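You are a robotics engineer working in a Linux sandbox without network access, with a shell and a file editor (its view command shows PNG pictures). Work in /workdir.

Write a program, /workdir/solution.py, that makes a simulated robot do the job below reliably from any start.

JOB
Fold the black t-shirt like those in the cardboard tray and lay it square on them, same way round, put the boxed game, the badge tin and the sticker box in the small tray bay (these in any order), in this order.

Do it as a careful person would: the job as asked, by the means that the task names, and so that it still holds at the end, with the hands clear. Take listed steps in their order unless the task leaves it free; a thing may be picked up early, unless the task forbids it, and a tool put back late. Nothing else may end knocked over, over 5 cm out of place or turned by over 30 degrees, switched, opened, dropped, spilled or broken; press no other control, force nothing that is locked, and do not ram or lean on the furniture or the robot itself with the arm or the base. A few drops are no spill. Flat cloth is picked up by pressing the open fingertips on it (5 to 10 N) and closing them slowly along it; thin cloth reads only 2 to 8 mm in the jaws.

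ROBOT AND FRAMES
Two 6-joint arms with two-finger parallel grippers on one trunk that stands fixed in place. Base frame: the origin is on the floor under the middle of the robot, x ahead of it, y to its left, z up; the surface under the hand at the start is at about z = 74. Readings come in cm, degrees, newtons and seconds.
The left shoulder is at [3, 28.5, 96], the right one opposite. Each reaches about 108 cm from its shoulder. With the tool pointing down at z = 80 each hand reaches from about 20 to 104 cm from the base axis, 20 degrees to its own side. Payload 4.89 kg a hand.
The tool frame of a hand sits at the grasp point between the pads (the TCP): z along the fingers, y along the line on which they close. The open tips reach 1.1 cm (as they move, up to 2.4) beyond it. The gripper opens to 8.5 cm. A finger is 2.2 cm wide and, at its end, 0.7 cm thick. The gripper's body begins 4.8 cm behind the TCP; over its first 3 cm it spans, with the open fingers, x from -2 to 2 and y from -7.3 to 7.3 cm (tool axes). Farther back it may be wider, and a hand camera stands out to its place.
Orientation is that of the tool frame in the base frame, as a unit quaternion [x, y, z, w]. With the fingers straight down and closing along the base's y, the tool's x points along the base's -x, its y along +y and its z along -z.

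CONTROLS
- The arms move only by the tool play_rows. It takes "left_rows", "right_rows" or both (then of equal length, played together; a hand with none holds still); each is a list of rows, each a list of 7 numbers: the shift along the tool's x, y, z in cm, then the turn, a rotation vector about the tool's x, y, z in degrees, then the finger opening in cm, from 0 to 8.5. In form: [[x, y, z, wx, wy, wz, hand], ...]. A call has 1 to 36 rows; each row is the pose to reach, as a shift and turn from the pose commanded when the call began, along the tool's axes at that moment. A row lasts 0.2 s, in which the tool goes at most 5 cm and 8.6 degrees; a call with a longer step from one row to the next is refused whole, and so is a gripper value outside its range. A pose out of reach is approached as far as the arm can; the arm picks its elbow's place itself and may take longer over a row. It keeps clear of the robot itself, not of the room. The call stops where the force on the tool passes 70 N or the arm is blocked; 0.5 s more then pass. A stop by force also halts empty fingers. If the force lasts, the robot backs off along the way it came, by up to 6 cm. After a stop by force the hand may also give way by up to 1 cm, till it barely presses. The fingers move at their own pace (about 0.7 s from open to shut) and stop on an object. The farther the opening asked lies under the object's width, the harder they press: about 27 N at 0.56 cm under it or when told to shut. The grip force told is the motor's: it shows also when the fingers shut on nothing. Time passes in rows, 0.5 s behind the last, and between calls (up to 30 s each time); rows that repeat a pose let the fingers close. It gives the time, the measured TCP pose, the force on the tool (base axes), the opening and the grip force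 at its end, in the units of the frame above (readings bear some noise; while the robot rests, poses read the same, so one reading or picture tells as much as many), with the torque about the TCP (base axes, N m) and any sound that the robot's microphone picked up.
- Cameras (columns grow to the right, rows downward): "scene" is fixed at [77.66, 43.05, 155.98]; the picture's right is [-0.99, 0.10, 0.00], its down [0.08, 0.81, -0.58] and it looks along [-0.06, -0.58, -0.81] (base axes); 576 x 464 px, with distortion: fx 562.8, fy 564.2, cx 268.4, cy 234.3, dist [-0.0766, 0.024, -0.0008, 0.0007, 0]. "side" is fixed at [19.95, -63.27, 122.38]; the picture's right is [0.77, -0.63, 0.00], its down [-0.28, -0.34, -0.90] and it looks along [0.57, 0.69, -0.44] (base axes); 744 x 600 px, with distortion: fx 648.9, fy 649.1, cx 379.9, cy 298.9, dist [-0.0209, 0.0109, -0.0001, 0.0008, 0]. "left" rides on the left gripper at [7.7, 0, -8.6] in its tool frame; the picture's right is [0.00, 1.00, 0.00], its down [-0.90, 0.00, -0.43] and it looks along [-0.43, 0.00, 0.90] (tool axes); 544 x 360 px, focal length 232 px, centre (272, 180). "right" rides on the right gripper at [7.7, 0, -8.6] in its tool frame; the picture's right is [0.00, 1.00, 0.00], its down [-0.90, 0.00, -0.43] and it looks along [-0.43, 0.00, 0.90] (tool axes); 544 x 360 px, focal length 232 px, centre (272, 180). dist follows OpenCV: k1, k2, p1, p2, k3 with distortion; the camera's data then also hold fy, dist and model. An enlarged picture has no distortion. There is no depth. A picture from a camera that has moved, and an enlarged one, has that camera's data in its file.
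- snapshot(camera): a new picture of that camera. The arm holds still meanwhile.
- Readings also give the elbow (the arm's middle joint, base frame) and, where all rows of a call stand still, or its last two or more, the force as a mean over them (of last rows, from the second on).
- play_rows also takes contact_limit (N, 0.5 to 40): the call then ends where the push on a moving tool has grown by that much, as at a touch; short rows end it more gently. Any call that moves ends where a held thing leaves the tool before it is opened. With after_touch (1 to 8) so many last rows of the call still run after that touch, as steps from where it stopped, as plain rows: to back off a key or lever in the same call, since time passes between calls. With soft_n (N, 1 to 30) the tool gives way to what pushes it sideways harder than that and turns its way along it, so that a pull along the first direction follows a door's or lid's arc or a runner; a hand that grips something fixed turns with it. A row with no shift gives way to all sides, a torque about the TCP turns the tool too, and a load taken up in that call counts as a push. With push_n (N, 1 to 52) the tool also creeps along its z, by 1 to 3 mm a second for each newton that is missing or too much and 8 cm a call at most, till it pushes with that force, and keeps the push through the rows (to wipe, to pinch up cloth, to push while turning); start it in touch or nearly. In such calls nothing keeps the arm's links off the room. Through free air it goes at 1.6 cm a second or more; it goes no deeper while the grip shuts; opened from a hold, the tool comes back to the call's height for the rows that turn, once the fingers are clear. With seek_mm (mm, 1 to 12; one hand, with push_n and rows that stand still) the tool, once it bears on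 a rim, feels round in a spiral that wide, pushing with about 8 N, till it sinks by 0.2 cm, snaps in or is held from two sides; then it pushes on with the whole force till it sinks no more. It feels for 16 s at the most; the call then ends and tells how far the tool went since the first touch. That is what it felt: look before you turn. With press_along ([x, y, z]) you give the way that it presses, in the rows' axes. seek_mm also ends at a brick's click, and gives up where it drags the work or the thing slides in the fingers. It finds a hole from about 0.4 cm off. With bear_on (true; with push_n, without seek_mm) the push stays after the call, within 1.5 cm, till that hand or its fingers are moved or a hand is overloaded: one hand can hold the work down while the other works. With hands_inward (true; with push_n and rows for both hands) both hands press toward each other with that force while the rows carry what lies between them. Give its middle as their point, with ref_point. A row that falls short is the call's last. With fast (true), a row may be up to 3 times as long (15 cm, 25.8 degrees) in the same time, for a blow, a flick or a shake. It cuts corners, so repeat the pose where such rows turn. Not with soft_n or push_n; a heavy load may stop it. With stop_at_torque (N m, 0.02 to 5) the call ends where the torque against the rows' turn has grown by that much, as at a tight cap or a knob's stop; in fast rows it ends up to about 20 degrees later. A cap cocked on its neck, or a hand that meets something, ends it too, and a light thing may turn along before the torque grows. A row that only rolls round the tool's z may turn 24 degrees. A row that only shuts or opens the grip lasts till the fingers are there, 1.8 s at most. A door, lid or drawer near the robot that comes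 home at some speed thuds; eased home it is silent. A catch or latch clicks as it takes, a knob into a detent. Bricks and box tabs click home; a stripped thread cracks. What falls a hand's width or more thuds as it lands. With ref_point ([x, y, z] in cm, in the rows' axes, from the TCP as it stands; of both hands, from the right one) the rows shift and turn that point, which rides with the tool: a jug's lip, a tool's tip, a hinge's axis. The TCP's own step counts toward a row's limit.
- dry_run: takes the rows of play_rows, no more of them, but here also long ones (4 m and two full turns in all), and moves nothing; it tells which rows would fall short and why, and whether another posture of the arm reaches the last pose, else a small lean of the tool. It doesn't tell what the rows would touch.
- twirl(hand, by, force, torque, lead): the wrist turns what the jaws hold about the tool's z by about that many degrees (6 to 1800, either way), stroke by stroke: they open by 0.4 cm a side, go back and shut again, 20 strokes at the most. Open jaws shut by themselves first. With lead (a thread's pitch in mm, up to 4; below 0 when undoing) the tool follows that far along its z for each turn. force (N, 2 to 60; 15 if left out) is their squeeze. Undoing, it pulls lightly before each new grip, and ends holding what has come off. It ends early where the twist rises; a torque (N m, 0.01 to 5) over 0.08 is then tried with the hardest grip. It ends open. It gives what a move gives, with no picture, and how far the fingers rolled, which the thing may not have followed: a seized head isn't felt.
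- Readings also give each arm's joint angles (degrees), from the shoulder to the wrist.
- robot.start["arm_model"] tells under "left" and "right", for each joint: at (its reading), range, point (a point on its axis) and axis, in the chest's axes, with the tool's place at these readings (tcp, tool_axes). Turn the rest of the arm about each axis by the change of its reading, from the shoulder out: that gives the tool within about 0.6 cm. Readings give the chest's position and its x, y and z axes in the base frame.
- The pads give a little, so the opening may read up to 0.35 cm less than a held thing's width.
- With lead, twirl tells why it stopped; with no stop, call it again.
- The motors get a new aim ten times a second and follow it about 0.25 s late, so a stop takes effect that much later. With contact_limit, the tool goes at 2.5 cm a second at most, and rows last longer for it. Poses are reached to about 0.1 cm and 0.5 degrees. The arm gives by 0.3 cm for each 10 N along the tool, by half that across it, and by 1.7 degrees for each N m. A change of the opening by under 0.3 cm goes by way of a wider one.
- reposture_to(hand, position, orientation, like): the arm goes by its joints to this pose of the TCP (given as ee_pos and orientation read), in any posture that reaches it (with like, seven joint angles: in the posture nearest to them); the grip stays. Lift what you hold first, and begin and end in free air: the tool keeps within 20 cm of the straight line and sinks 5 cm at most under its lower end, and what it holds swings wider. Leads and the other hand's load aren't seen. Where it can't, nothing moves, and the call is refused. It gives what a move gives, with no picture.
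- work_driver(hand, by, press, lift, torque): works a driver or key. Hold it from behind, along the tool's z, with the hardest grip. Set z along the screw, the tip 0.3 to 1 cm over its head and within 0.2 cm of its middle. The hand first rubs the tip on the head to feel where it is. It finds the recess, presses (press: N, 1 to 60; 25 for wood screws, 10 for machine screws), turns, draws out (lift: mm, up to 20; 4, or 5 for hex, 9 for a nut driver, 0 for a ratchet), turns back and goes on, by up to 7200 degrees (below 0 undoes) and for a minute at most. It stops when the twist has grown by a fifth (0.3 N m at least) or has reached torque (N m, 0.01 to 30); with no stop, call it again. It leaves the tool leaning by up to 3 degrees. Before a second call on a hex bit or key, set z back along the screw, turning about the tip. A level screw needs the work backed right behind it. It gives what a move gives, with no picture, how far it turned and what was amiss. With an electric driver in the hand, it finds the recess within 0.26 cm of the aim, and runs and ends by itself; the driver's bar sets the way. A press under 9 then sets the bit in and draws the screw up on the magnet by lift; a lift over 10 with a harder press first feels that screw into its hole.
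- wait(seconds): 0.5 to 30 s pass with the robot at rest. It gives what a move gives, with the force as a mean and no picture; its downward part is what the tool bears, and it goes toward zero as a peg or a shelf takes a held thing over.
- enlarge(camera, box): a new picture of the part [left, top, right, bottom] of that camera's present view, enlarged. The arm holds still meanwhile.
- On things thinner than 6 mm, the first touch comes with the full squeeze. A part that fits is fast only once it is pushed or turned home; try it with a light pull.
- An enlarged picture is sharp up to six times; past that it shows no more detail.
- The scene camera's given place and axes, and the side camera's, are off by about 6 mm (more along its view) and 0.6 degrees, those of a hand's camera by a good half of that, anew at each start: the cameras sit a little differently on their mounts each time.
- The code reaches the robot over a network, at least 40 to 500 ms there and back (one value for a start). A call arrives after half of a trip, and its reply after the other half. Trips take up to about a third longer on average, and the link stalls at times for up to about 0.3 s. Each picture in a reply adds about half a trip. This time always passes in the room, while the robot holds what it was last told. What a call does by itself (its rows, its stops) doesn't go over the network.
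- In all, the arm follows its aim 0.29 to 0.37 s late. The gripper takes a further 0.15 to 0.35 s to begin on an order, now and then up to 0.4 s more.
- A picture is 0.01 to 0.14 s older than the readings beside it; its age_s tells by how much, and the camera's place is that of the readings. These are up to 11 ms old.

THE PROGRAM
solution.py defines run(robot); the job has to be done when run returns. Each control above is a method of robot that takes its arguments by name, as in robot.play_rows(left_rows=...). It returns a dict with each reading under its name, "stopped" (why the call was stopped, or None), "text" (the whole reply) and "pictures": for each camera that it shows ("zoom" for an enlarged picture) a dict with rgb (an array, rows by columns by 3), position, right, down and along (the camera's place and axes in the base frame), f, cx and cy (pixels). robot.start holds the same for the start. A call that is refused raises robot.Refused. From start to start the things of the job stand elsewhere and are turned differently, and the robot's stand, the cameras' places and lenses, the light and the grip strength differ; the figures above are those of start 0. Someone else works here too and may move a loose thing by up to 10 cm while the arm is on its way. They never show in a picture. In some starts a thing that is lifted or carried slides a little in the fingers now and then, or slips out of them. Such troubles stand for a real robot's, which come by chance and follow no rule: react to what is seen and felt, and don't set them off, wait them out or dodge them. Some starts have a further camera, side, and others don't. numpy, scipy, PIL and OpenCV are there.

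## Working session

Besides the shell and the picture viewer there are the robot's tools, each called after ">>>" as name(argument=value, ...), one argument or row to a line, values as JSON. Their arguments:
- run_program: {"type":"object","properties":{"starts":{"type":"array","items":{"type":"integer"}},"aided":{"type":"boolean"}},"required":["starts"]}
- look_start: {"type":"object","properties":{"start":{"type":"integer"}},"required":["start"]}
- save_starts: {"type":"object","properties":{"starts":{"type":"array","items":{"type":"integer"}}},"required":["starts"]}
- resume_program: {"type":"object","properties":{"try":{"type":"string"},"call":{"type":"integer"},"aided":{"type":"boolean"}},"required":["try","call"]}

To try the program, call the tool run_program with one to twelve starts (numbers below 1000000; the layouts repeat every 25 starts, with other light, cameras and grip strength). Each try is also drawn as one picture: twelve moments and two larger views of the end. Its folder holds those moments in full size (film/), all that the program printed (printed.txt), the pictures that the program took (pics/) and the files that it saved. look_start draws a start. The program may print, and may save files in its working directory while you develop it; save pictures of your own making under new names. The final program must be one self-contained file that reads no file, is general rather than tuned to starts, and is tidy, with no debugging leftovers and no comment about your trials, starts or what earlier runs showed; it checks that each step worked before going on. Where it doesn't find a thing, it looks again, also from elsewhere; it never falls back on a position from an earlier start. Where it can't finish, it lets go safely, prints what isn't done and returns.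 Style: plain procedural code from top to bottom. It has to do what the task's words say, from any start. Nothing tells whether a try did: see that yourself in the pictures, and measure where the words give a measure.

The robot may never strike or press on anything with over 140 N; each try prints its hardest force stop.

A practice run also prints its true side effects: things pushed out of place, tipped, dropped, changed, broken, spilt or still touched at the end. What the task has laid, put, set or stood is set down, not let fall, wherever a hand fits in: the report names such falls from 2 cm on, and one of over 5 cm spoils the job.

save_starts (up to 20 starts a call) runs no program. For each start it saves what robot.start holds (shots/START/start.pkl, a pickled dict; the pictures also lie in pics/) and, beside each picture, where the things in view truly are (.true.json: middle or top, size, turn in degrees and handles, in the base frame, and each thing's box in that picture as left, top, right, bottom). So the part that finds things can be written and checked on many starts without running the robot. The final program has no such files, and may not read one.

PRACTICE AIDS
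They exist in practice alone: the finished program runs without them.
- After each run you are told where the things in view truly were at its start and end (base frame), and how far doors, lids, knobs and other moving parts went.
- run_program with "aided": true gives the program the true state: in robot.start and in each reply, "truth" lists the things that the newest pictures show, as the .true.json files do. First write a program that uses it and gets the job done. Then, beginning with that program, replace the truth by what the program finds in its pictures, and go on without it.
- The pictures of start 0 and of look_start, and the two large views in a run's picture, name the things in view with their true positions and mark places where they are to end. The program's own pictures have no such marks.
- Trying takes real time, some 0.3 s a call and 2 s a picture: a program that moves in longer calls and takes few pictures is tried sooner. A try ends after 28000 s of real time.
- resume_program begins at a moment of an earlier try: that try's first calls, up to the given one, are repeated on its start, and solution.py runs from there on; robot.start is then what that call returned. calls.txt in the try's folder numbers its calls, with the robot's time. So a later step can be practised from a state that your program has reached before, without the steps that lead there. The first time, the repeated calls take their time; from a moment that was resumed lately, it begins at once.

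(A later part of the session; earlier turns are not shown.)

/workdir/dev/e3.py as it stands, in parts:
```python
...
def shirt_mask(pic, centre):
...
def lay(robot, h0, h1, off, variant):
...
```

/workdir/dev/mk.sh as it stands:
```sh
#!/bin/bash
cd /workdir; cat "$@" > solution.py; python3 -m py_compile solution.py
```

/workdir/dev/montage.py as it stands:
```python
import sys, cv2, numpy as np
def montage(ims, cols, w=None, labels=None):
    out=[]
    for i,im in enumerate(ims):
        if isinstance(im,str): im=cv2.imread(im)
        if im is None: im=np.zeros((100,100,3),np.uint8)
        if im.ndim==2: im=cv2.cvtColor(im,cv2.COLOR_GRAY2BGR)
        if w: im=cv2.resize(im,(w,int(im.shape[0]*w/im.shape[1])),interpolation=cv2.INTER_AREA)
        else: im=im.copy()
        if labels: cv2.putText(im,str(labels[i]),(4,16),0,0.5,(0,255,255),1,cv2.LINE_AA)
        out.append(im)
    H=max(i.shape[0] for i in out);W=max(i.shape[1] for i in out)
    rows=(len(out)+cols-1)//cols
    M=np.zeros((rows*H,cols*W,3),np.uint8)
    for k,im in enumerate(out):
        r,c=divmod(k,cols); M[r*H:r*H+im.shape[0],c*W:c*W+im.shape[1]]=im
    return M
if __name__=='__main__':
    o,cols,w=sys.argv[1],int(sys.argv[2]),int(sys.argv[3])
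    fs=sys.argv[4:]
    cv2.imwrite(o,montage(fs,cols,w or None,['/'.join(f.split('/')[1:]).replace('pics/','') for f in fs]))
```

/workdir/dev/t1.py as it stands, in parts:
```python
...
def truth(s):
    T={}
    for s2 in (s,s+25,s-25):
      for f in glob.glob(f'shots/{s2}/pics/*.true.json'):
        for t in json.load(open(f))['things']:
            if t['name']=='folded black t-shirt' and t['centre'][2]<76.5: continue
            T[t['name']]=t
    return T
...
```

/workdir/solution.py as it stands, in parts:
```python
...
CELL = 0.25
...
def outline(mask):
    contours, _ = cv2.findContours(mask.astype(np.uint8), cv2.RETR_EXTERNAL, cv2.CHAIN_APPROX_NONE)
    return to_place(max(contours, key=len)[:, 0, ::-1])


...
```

```bash
cd /workdir; cat > dev/show.py <<'E'
import sys,glob,pickle,cv2,numpy as np
sys.path.insert(0,'/workdir/dev')
from montage import montage
o,cols,w=sys.argv[1],int(sys.argv[2]),int(sys.argv[3])
lut=(255*(np.arange(256)/255)**0.7).astype(np.uint8)
ims=[];L=[]
for pat in sys.argv[4:]:
    for f in sorted(glob.glob('/workdir/runs/'+pat)):
        if f.endswith('pkl'): im=np.ascontiguousarray(pickle.load(open(f,'rb'))['rgb'][...,::-1])
        else: im=cv2.imread(f)
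        ims.append(lut[im]); L.append(f.split('runs/')[1][:-4].replace('start','s'))
cv2.imwrite('/workdir/view/'+o+'.png',montage(ims,cols,w or None,L))
E
python3 dev/show.py a 4 480 '006*/*spread.pkl' '006*/*laid.pkl'; python3 dev/show.py b 4 440 '006*/*hang_side.png'; cut -c1-230 runs/006_start14/log.txt; for s in 2 17 19 22 10 0 21; do echo; head -1 runs/006_start$s/log.txt; grep -A1 'pinch' runs/006_start$s/log.txt | sed -E 's/(l|r):\[[^]]*\] e[0-9.]+ F\[[^]]*\]//g' | cut -c1-150 | tr '\n' ' '; tail -2 runs/006_start$s/log.txt | head -1| cut -c1-30; done
```

```text
variant 0 [-5.0, 5.0]
[look] t=2.2 real=2 n=6 l:[47.8, 10.0, 37.9] e0.2 F[-0.1, -0.2, -1.0] w3.99 g0.2 r:[53.7, -35.0, 58.9] e0.1 F[-0.6, -0.2, 0.0] w8.52 g0.1 
   TRUE [[51.1, -26.9, 74.1], [43.9, -27.9, 74.1], [38.3, -17.6, 74.1], [48.7, -35.1, 74.1]] [34.8, -25.3, 74.5] 0.2 85.1
ends [7.3, -9.6] [-5.2, 11.15]
[pinch] t=4.9 real=8 n=8 l:[38.5, -17.7, 14.3] e0.4 F[-0.2, -0.4, -0.4] w3.99 g0.0 r:[50.0, -35.9, 14.1] e0.3 F[0.4, -0.5, 0.1] w4.01 g0.1 
[pinch] t=6.5 real=23 n=4 l:[39.3, -17.3, 0.8] e0.5 F[0.8, -0.7, -0.3] w3.99 g0.1 r:[49.6, -35.8, 0.7] e0.3 F[-0.5, -1.1, -0.1] w4.01 g0.0 
[pinch] t=12.8 real=130 n=4 l:[39.2, -17.4, 0.2] e0.4 F[-2.4, -0.6, 5.9] w0.22 g19.8 r:[49.6, -35.8, 0.3] e0.2 F[-1.0, 0.5, 5.5] w0.49 g3.6 
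[spread] t=16.3 real=177 n=14 l:[37.1, -16.0, 39.8] e0.2 F[0.7, 0.0, -0.8] w0.22 g19.6 r:[65.0, -15.7, 39.5] e0.6 F[-0.1, -0.2, -0.5] w0.44 g3.4 
[spread] t=21.7 real=240 n=23 l:[28.2, -16.2, 39.7] e0.3 F[2.1, -0.8, -0.1] w0.22 g19.3 r:[76.9, -16.0, 40.2] e0.2 F[-1.3, -0.2, -0.3] w0.44 g2.9 
   TRUE [[65.3, -15.7, 85.4], [36.3, -15.5, 86.8], [28.0, -16.6, 112.9], [76.4, -15.6, 113.3]] [51.7, -17.4, 106.3] 0.16 115.8
[spread] t=26.1 real=293 n=17 l:[30.8, -46.9, 1.5] e0.2 F[-0.9, 0.9, -0.5] w0.22 g19.9 r:[71.0, -46.8, 0.9] e0.2 F[-0.4, 0.6, 2.2] w0.5 g3.6 
[let_go] t=28.2 real=316 n=4 l:[31.0, -46.7, 9.6] e0.2 F[-0.6, 0.2, 0.7] w2.57 g0.1 r:[71.0, -46.9, 9.0] e0.1 F[0.4, 0.3, -0.3] w2.48 g0.0 
[look] t=31.1 real=325 n=10 l:[48.0, 9.8, 38.3] e0.3 F[1.0, 0.0, -0.3] w4.03 g0.0 r:[53.9, -35.0, 58.8] e0.2 F[0.4, -0.2, 0.5] w8.51 g0.1 
   TRUE [[64.2, -15.7, 74.2], [33.5, -17.2, 74.2], [31.2, -47.7, 74.8], [71.0, -45.8, 74.5]] [50.4, -34.8, 75.2] 0.64 77.7
[pinch] t=33.3 real=329 n=6 l:[64.2, -15.4, 13.8] e0.4 F[-0.1, -0.1, -0.6] w4.03 g0.1 r:[33.3, -17.0, 14.1] e0.3 F[-0.2, 0.0, 0.0] w4.04 g0.1 
[pinch] t=34.8 real=334 n=4 l:[64.3, -15.7, 0.9] e0.1 F[-0.1, -0.2, 0.4] w4.03 g0.1 r:[33.7, -17.1, 1.1] e0.3 F[-1.0, -0.1, -0.1] w4.04 g0.1 
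[pinch] t=37.7 real=357 n=4 l:[64.3, -15.8, 0.2] e0.5 F[1.0, -0.2, 5.2] w0.22 g19.9 r:[33.7, -17.2, 0.3] e0.6 F[-0.2, -0.5, 4.8] w0.16 g19.5 
[lay] t=42.3 real=394 n=19 l:[26.7, -20.7, 48.5] e0.6 F[0.0, -1.0, -0.8] w0.22 g19.6 r:[27.1, -51.3, 48.8] e0.3 F[-0.6, 1.0, -0.4] w0.16 g20.0 
[lay] t=44.1 real=405 n=5 l:[26.8, -18.8, 48.6] e0.6 F[-0.2, -3.0, 0.2] w0.22 g20.6 r:[27.0, -53.3, 48.9] e0.5 F[-0.1, 2.6, 0.3] w0.16 g19.8 stopped in row 5 (left hand): the force on the tool changed by as much as was asked; the 
   TRUE [[26.8, -19.0, 122.8], [26.9, -53.4, 122.8], [34.3, -51.4, 89.7], [25.8, -20.6, 88.9]] [24.6, -34.4, 81.4] 0.14 124.4
[lay] t=49.2 real=446 n=21 l:[71.0, -19.2, 1.1] e0.1 F[0.0, -2.2, 0.3] w0.22 g19.9 r:[71.0, -53.1, 0.6] e0.3 F[-1.2, 1.2, 2.8] w0.16 g19.6 
[let_go] t=51.3 real=462 n=4 l:[71.1, -19.1, 9.0] e0.2 F[-0.6, 0.4, 0.6] w3.05 g0.2 r:[71.0, -53.1, 8.7] e0.1 F[0.5, -0.4, 0.2] w2.96 g0.1 
[look] t=53.7 real=464 n=7 l:[48.0, 10.4, 37.9] e0.4 F[0.1, 0.1, 0.5] w4.01 g0.1 r:[53.5, -34.9, 58.9] e0.3 F[-1.2, 0.0, 0.3] w8.51 g0.0 
   TRUE [[73.6, -22.2, 74.8], [71.1, -53.1, 74.5], [41.0, -50.7, 74.5], [37.9, -21.4, 75.9]] [30.3, -33.8, 74.2] 0.89 76.6

variant 1 [-5.0, -0.0]
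[pinch] t=5.3 real=9 n=8  w4.01 g0.1  w4.04 g0.2  [pinch] t=7.6 real=38 n=4  w4.01 g0.0  w4.04 g0.0  [pinch] t=15.1 real=155 n=5  w0.42 g4.6  w0.36 g19.5  [spread] t=18.6 real=213 n=14  w0.42 g3.8  w0.36 g20.1  -- [pinch] t=36.6 real=348 n=6  w4.0 g0.0  w4.01 g0.1  [pinch] t=38.9 real=358 n=4  w4.0 g0.1  w4.01 g0.1  [pinch] t=46.0 real=415 n=5  w0.37 g4.2  w0.4 g5.2  [lay] t=51.4 real=463 n=19  w0.27 g2.9  w0.37 g4.0  [look] t=63.1 real=539 n=7 l:[

variant 0 [-5.0, 0.0]
[pinch] t=5.4 real=8 n=8  w4.07 g0.0  w4.01 g0.0  [pinch] t=7.0 real=22 n=4  w4.07 g0.1  w4.01 g0.1  [pinch] t=13.4 real=148 n=4  w0.5 g6.5  w0.42 g33.8  [spread] t=17.0 real=210 n=14  w0.46 g4.3  w0.37 g33.6  -- [pinch] t=35.2 real=376 n=6  w4.06 g0.0  w4.02 g0.1  [pinch] t=36.8 real=381 n=4  w4.06 g0.1  w4.02 g0.1  [pinch] t=39.4 real=402 n=4  w0.26 g33.8  w0.14 g33.7  [lay] t=44.0 real=443 n=19  w0.19 g33.8  w0.14 g33.9  [look] t=55.5 real=524 n=7 l:[

variant 1 [0.0, -5.0]
[pinch] t=5.5 real=8 n=8  w4.02 g0.1  w3.94 g0.1  [pinch] t=7.9 real=38 n=4  w4.02 g0.1  w3.94 g0.0  [pinch] t=15.3 real=155 n=5  w0.37 g14.5  w0.41 g10.8  [spread] t=18.8 real=215 n=14  w0.37 g14.2  w0.41 g10.0  -- [pinch] t=35.5 real=350 n=6  w4.04 g0.0  w4.07 g0.2  [pinch] t=37.1 real=354 n=4  w4.04 g0.2  w4.07 g0.1  [pinch] t=44.3 real=416 n=5  w0.3 g9.2  w0.35 g7.4  [lay] t=48.8 real=460 n=19  w0.28 g7.2  w0.28 g7.0  [look] t=63.0 real=543 n=7 l:[

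variant 3 [-0.0, 10.0]
[pinch] t=4.8 real=8 n=8  w4.05 g0.1  w3.99 g0.2  [pinch] t=6.3 real=16 n=4  w4.05 g0.1  w3.99 g0.1  [pinch] t=7.7 real=34 n=3  w4.08 g0.7  w3.99 g0.4  [pinch] t=9.2 real=60 n=4  w0.26 g21.9  w0.4 g4.1  [spread] t=12.8 real=105 n=14  w0.25 g21.9  w0.4 g4.6  -- [pinch] t=30.4 real=252 n=6  w4.05 g0.0  w4.01 g0.1  [pinch] t=32.0 real=256 n=4  w4.05 g0.1  w4.01 g0.1  [pinch] t=33.4 real=268 n=3  w4.11 g0.4  w4.01 g0.1  [pinch] t=34.9 real=280 n=4  w0.28 g21.7  w0.17 g21.6  [lay] t=39.5 real=316 n=19  w0.28 g22.1  w0.17 g22.0  [look] t=51.2 real=381 n=7 l:[

variant 2 [-5.0, -5.0]
[pinch] t=5.2 real=8 n=8  w4.02 g0.1  w4.02 g0.0  [pinch] t=6.8 real=18 n=4  w4.02 g0.1  w4.02 g0.0  [pinch] t=13.2 real=112 n=9  w0.31 g42.8  w0.32 g43.0  [spread] t=16.9 real=169 n=14  w0.27 g42.9  w0.28 g43.0  -- [pinch] t=36.5 real=315 n=6  w4.01 g0.1  w4.03 g0.2  [pinch] t=38.9 real=323 n=4  w4.01 g0.1  w4.03 g0.0  [pinch] t=43.1 real=356 n=9  w0.2 g37.3  w0.16 g33.0  [lay] t=47.7 real=399 n=19  w0.2 g36.3  w0.16 g31.9  [look] t=60.3 real=474 n=7 l:[

variant 3 [0.0, 0.0]
[pinch] t=5.0 real=9 n=8  w4.0 g0.1  w3.95 g0.0  [pinch] t=6.6 real=21 n=4  w4.0 g0.0  w3.95 g0.1  [pinch] t=8.0 real=53 n=3  w4.04 g0.7  w4.0 g0.2  [pinch] t=9.6 real=86 n=4  w0.45 g27.0  w0.23 g26.3  [spread] t=13.2 real=148 n=14  w0.4 g26.7  w0.23 g26.5  -- [pinch] t=32.4 real=325 n=6  w4.0 g0.2  w3.99 g0.2  [pinch] t=34.0 real=331 n=4  w4.0 g0.1  w3.99 g0.1  [pinch] t=35.4 real=342 n=3  w4.05 g0.9  w3.99 g0.0  [pinch] t=37.1 real=358 n=4  w0.32 g26.7  w0.15 g27.0  [lay] t=42.1 real=417 n=21  w0.29 g26.6  w0.15 g27.0  [look] t=54.6 real=500 n=7 l:[

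variant 2 [5.0, 15.0]
[pinch] t=7.0 real=10 n=8  w4.0 g0.1  w3.98 g0.1  [pinch] t=8.7 real=20 n=4  w4.0 g0.1  w3.98 g0.1  [pinch] t=17.2 real=158 n=9  w0.32 g38.1  w0.63 g11.9  [spread] t=21.6 real=229 n=14  w0.28 g37.9  w0.46 g38.3  -- [pinch] t=42.0 real=390 n=6  w3.98 g0.0  w4.05 g0.1  [pinch] t=43.7 real=395 n=4  w3.98 g0.2  w4.05 g0.1  [pinch] t=47.9 real=431 n=9  w0.23 g30.6  w0.2 g31.7  [lay] t=52.8 real=485 n=19  w0.23 g29.6  w0.2 g30.9  [look] t=65.6 real=552 n=7 l:[
```

View /workdir/view/a.png

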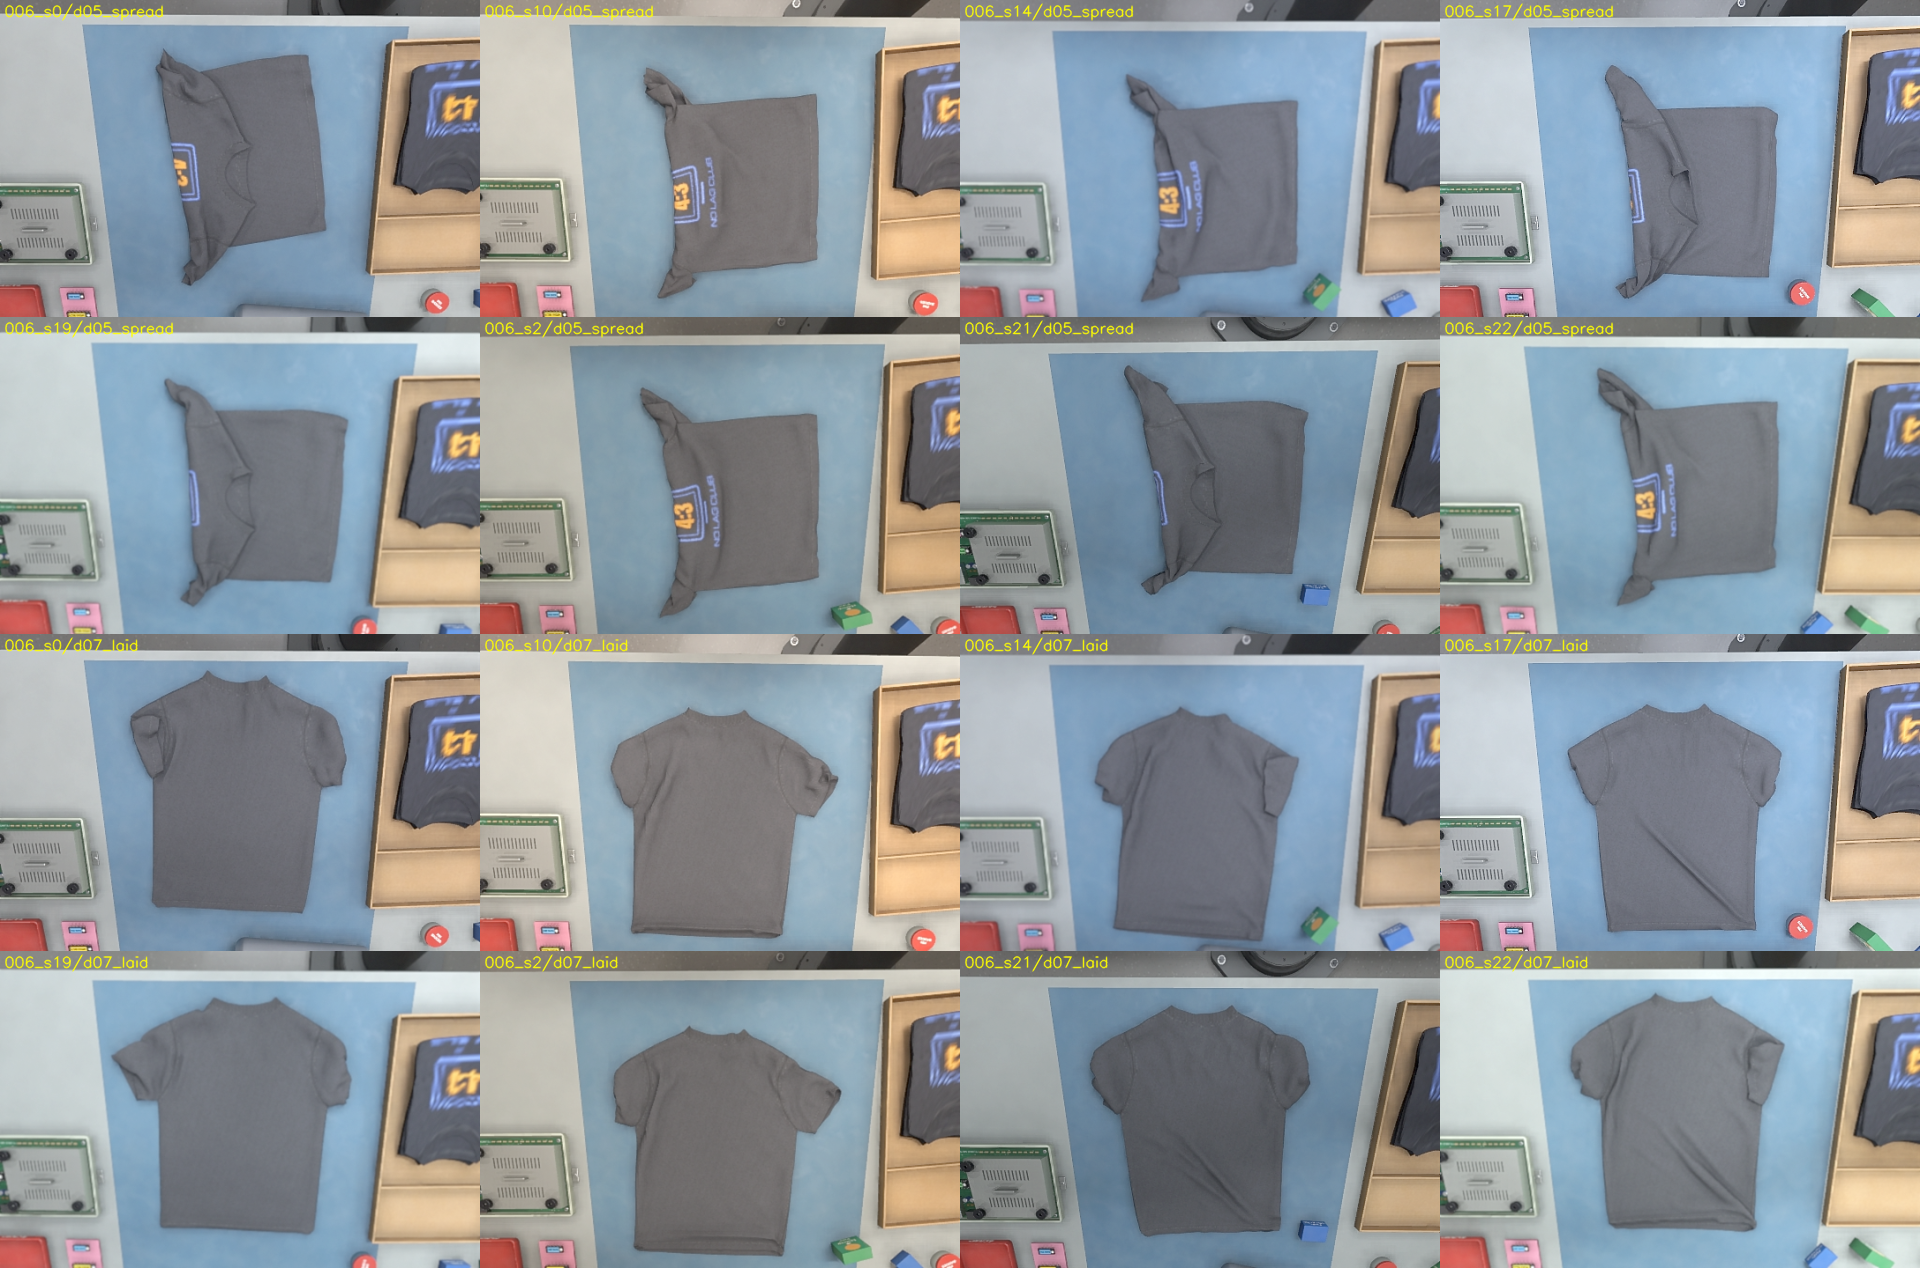

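View /workdir/view/b.png

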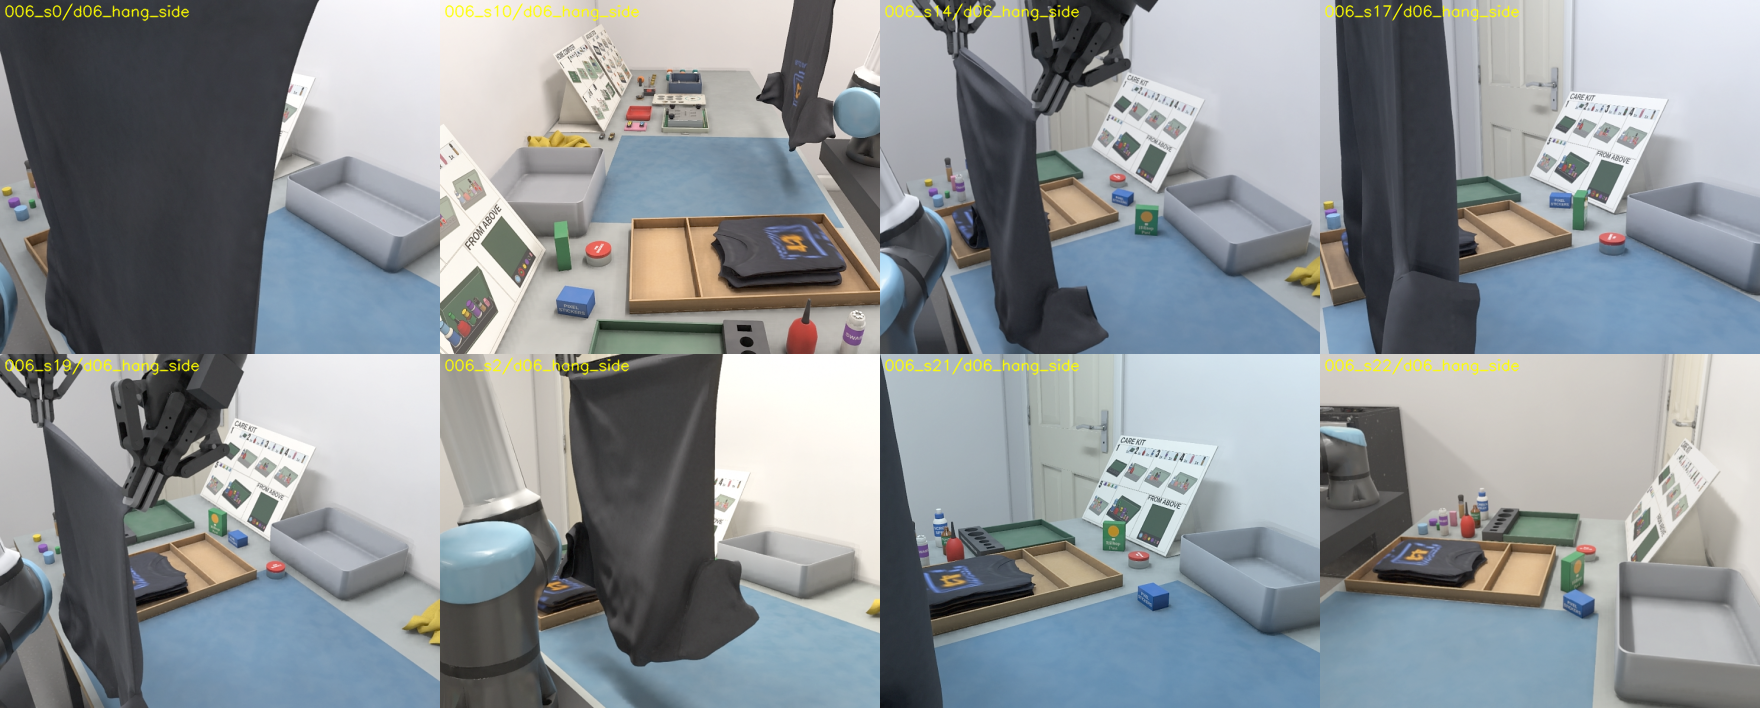

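```bash
cd /workdir
cat > dev/t3.py <<'E'
exec(open('/workdir/dev/t1.py').read().split("if __name__")[0]); exec(open('/workdir/dev/e3.py').read())
ims=[];W=[]
for s in (0,2,10,14,17,19,21,22):
    T=truth(s); off=np.array(T['care caddy']['centre'][:2])-[62.6,32]
    pic=pickle.load(open(f'runs/006_start{s}/d07_laid.pkl','rb'))
    m=shirt_mask(pic,off+(52,-40)); P=outline(m)
    ap=cv2.approxPolyDP(P.astype(np.float32)[:,None],0.6,True)[:,0]
    print(s,m.sum()*CELL**2,np.round(ap-[P[:,0].min(),P[:,1].mean()],1).tolist())
    pic=pickle.load(open(f'runs/006_start{s}/d05_spread.pkl','rb'))
    P=outline(shirt_mask(pic,off+(52,-38))); ap=cv2.approxPolyDP(P.astype(np.float32)[:,None],1.2,True)[:,0]; print('   ',np.round(np.linalg.norm(ap-np.roll(ap,1,0),axis=1),1))
    if s in (0,10,14,21):
        W+= [pickle.load(open(f'runs/006_start{s}/d0{k}.pkl','rb'))['rgb'][...,::-1] for k in ('2_wide','3_wideleft')]
cv2.imwrite('view/a.png',montage(W,4,480))
E
python3 dev/t3.py
```

```text
0 1378.4375 [[6.2, -17.9], [7.2, -18.7], [10.8, -18.4], [17.2, -15.4], [42.0, -17.4], [42.8, -16.4], [43.8, 14.1], [19.2, 16.1], [18.0, 19.8], [14.8, 20.3], [7.5, 18.1], [0.8, 5.1], [1.8, 0.1], [0.0, -4.7]]
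    [ 6.8 13.8  4.9 10.   3.6 11.5  5.1  3.6  9.4 19.6 31.  19.2]
2 1346.125 [[6.2, -17.5], [8.0, -19.0], [16.2, -19.2], [17.8, -15.5], [41.5, -17.2], [41.5, 14.0], [18.5, 15.5], [18.0, 19.5], [12.8, 23.0], [10.8, 23.3], [0.5, 5.0], [1.2, 3.8], [1.2, -1.5], [0.0, -4.7]]
    [11.   9.2  8.5  4.9  3.8  4.3  1.6  9.4  5.3  5.1  3.8  4.5 14.2  4.3
  4.9 24.9 30.4 22.3]
10 1367.25 [[5.5, -17.3], [9.2, -19.5], [15.5, -18.0], [18.5, -15.8], [42.0, -17.5], [42.0, 14.0], [18.8, 15.5], [18.0, 16.2], [18.2, 19.5], [14.5, 22.2], [11.5, 23.0], [5.5, 15.2], [0.2, 5.2], [1.2, 0.5], [0.0, -4.8]]
    [ 9.7  3.5  4.1 10.5  4.5  3.7  4.   1.7 14.1  1.5  5.   4.8  4.3 14.4
  5.3  3.8 25.4 30.6 23. ]
14 1277.875 [[5.0, -14.1], [9.0, -17.6], [11.5, -18.3], [13.8, -16.8], [15.5, -17.3], [17.2, -13.6], [41.5, -16.6], [42.2, -14.1], [42.0, 14.4], [19.0, 16.2], [14.2, 18.4], [8.5, 19.4], [1.0, 5.7], [1.2, 0.7], [0.0, -1.8]]
    [10.2  3.3  4.7  9.8  4.   3.8  4.   1.9  6.7  7.8  4.7  3.7  5.3 13.6
  6.3  3.9 22.9 30.3 22. ]
17 1342.3125 [[7.5, -20.3], [14.5, -18.3], [18.0, -15.8], [42.2, -14.8], [42.2, 16.2], [37.5, 15.5], [18.2, 15.5], [14.5, 18.5], [8.5, 19.2], [7.2, 18.5], [0.0, 5.0], [1.2, 1.7], [0.0, -5.8]]
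    [11.  27.2  3.2 10.8  5.   2.8  8.1 21.8 31.  22. ]
19 1391.125 [[8.8, -22.3], [15.5, -19.1], [16.2, -15.3], [17.8, -14.6], [41.5, -15.8], [43.2, 14.4], [42.5, 15.9], [18.0, 16.9], [16.5, 20.2], [14.0, 20.9], [7.5, 19.4], [6.0, 18.2], [0.0, 7.2], [0.8, 4.2], [0.0, -3.8], [1.8, -6.1], [4.2, -14.6]]
    [ 9.4  4.8 10.   3.7  7.8  2.   9.3  6.9  2.9  8.9 21.3 30.   6.5 17.5]
21 1348.4375 [[6.8, -19.6], [8.8, -20.6], [12.8, -20.4], [15.8, -18.6], [18.0, -15.9], [42.8, -13.4], [41.8, 16.4], [17.0, 15.4], [12.8, 19.1], [8.5, 18.6], [5.2, 16.9], [4.0, 12.4], [0.0, 4.6], [1.0, 1.6], [0.0, -6.1]]
    [ 6.7 16.4  3.6  7.   2.5  8.8  5.6  1.8  1.9  9.4 21.8 30.5  6.2 17.3
  3.8]
22 1315.0625 [[7.5, -18.6], [12.0, -19.6], [13.8, -18.1], [15.8, -18.1], [16.8, -15.3], [18.0, -14.6], [41.8, -14.6], [42.8, -13.3], [43.5, 12.9], [42.8, 15.7], [18.2, 15.4], [14.8, 17.2], [7.8, 18.7], [0.5, 5.4], [1.2, 0.2], [0.0, -3.8], [4.8, -14.6]]
    [11.   3.5  4.6 10.9  4.8  3.2  3.8  2.1 14.   1.6  4.3  4.   4.6  7.8
  7.   5.8  4.2 24.4 30.1 22.3]
```

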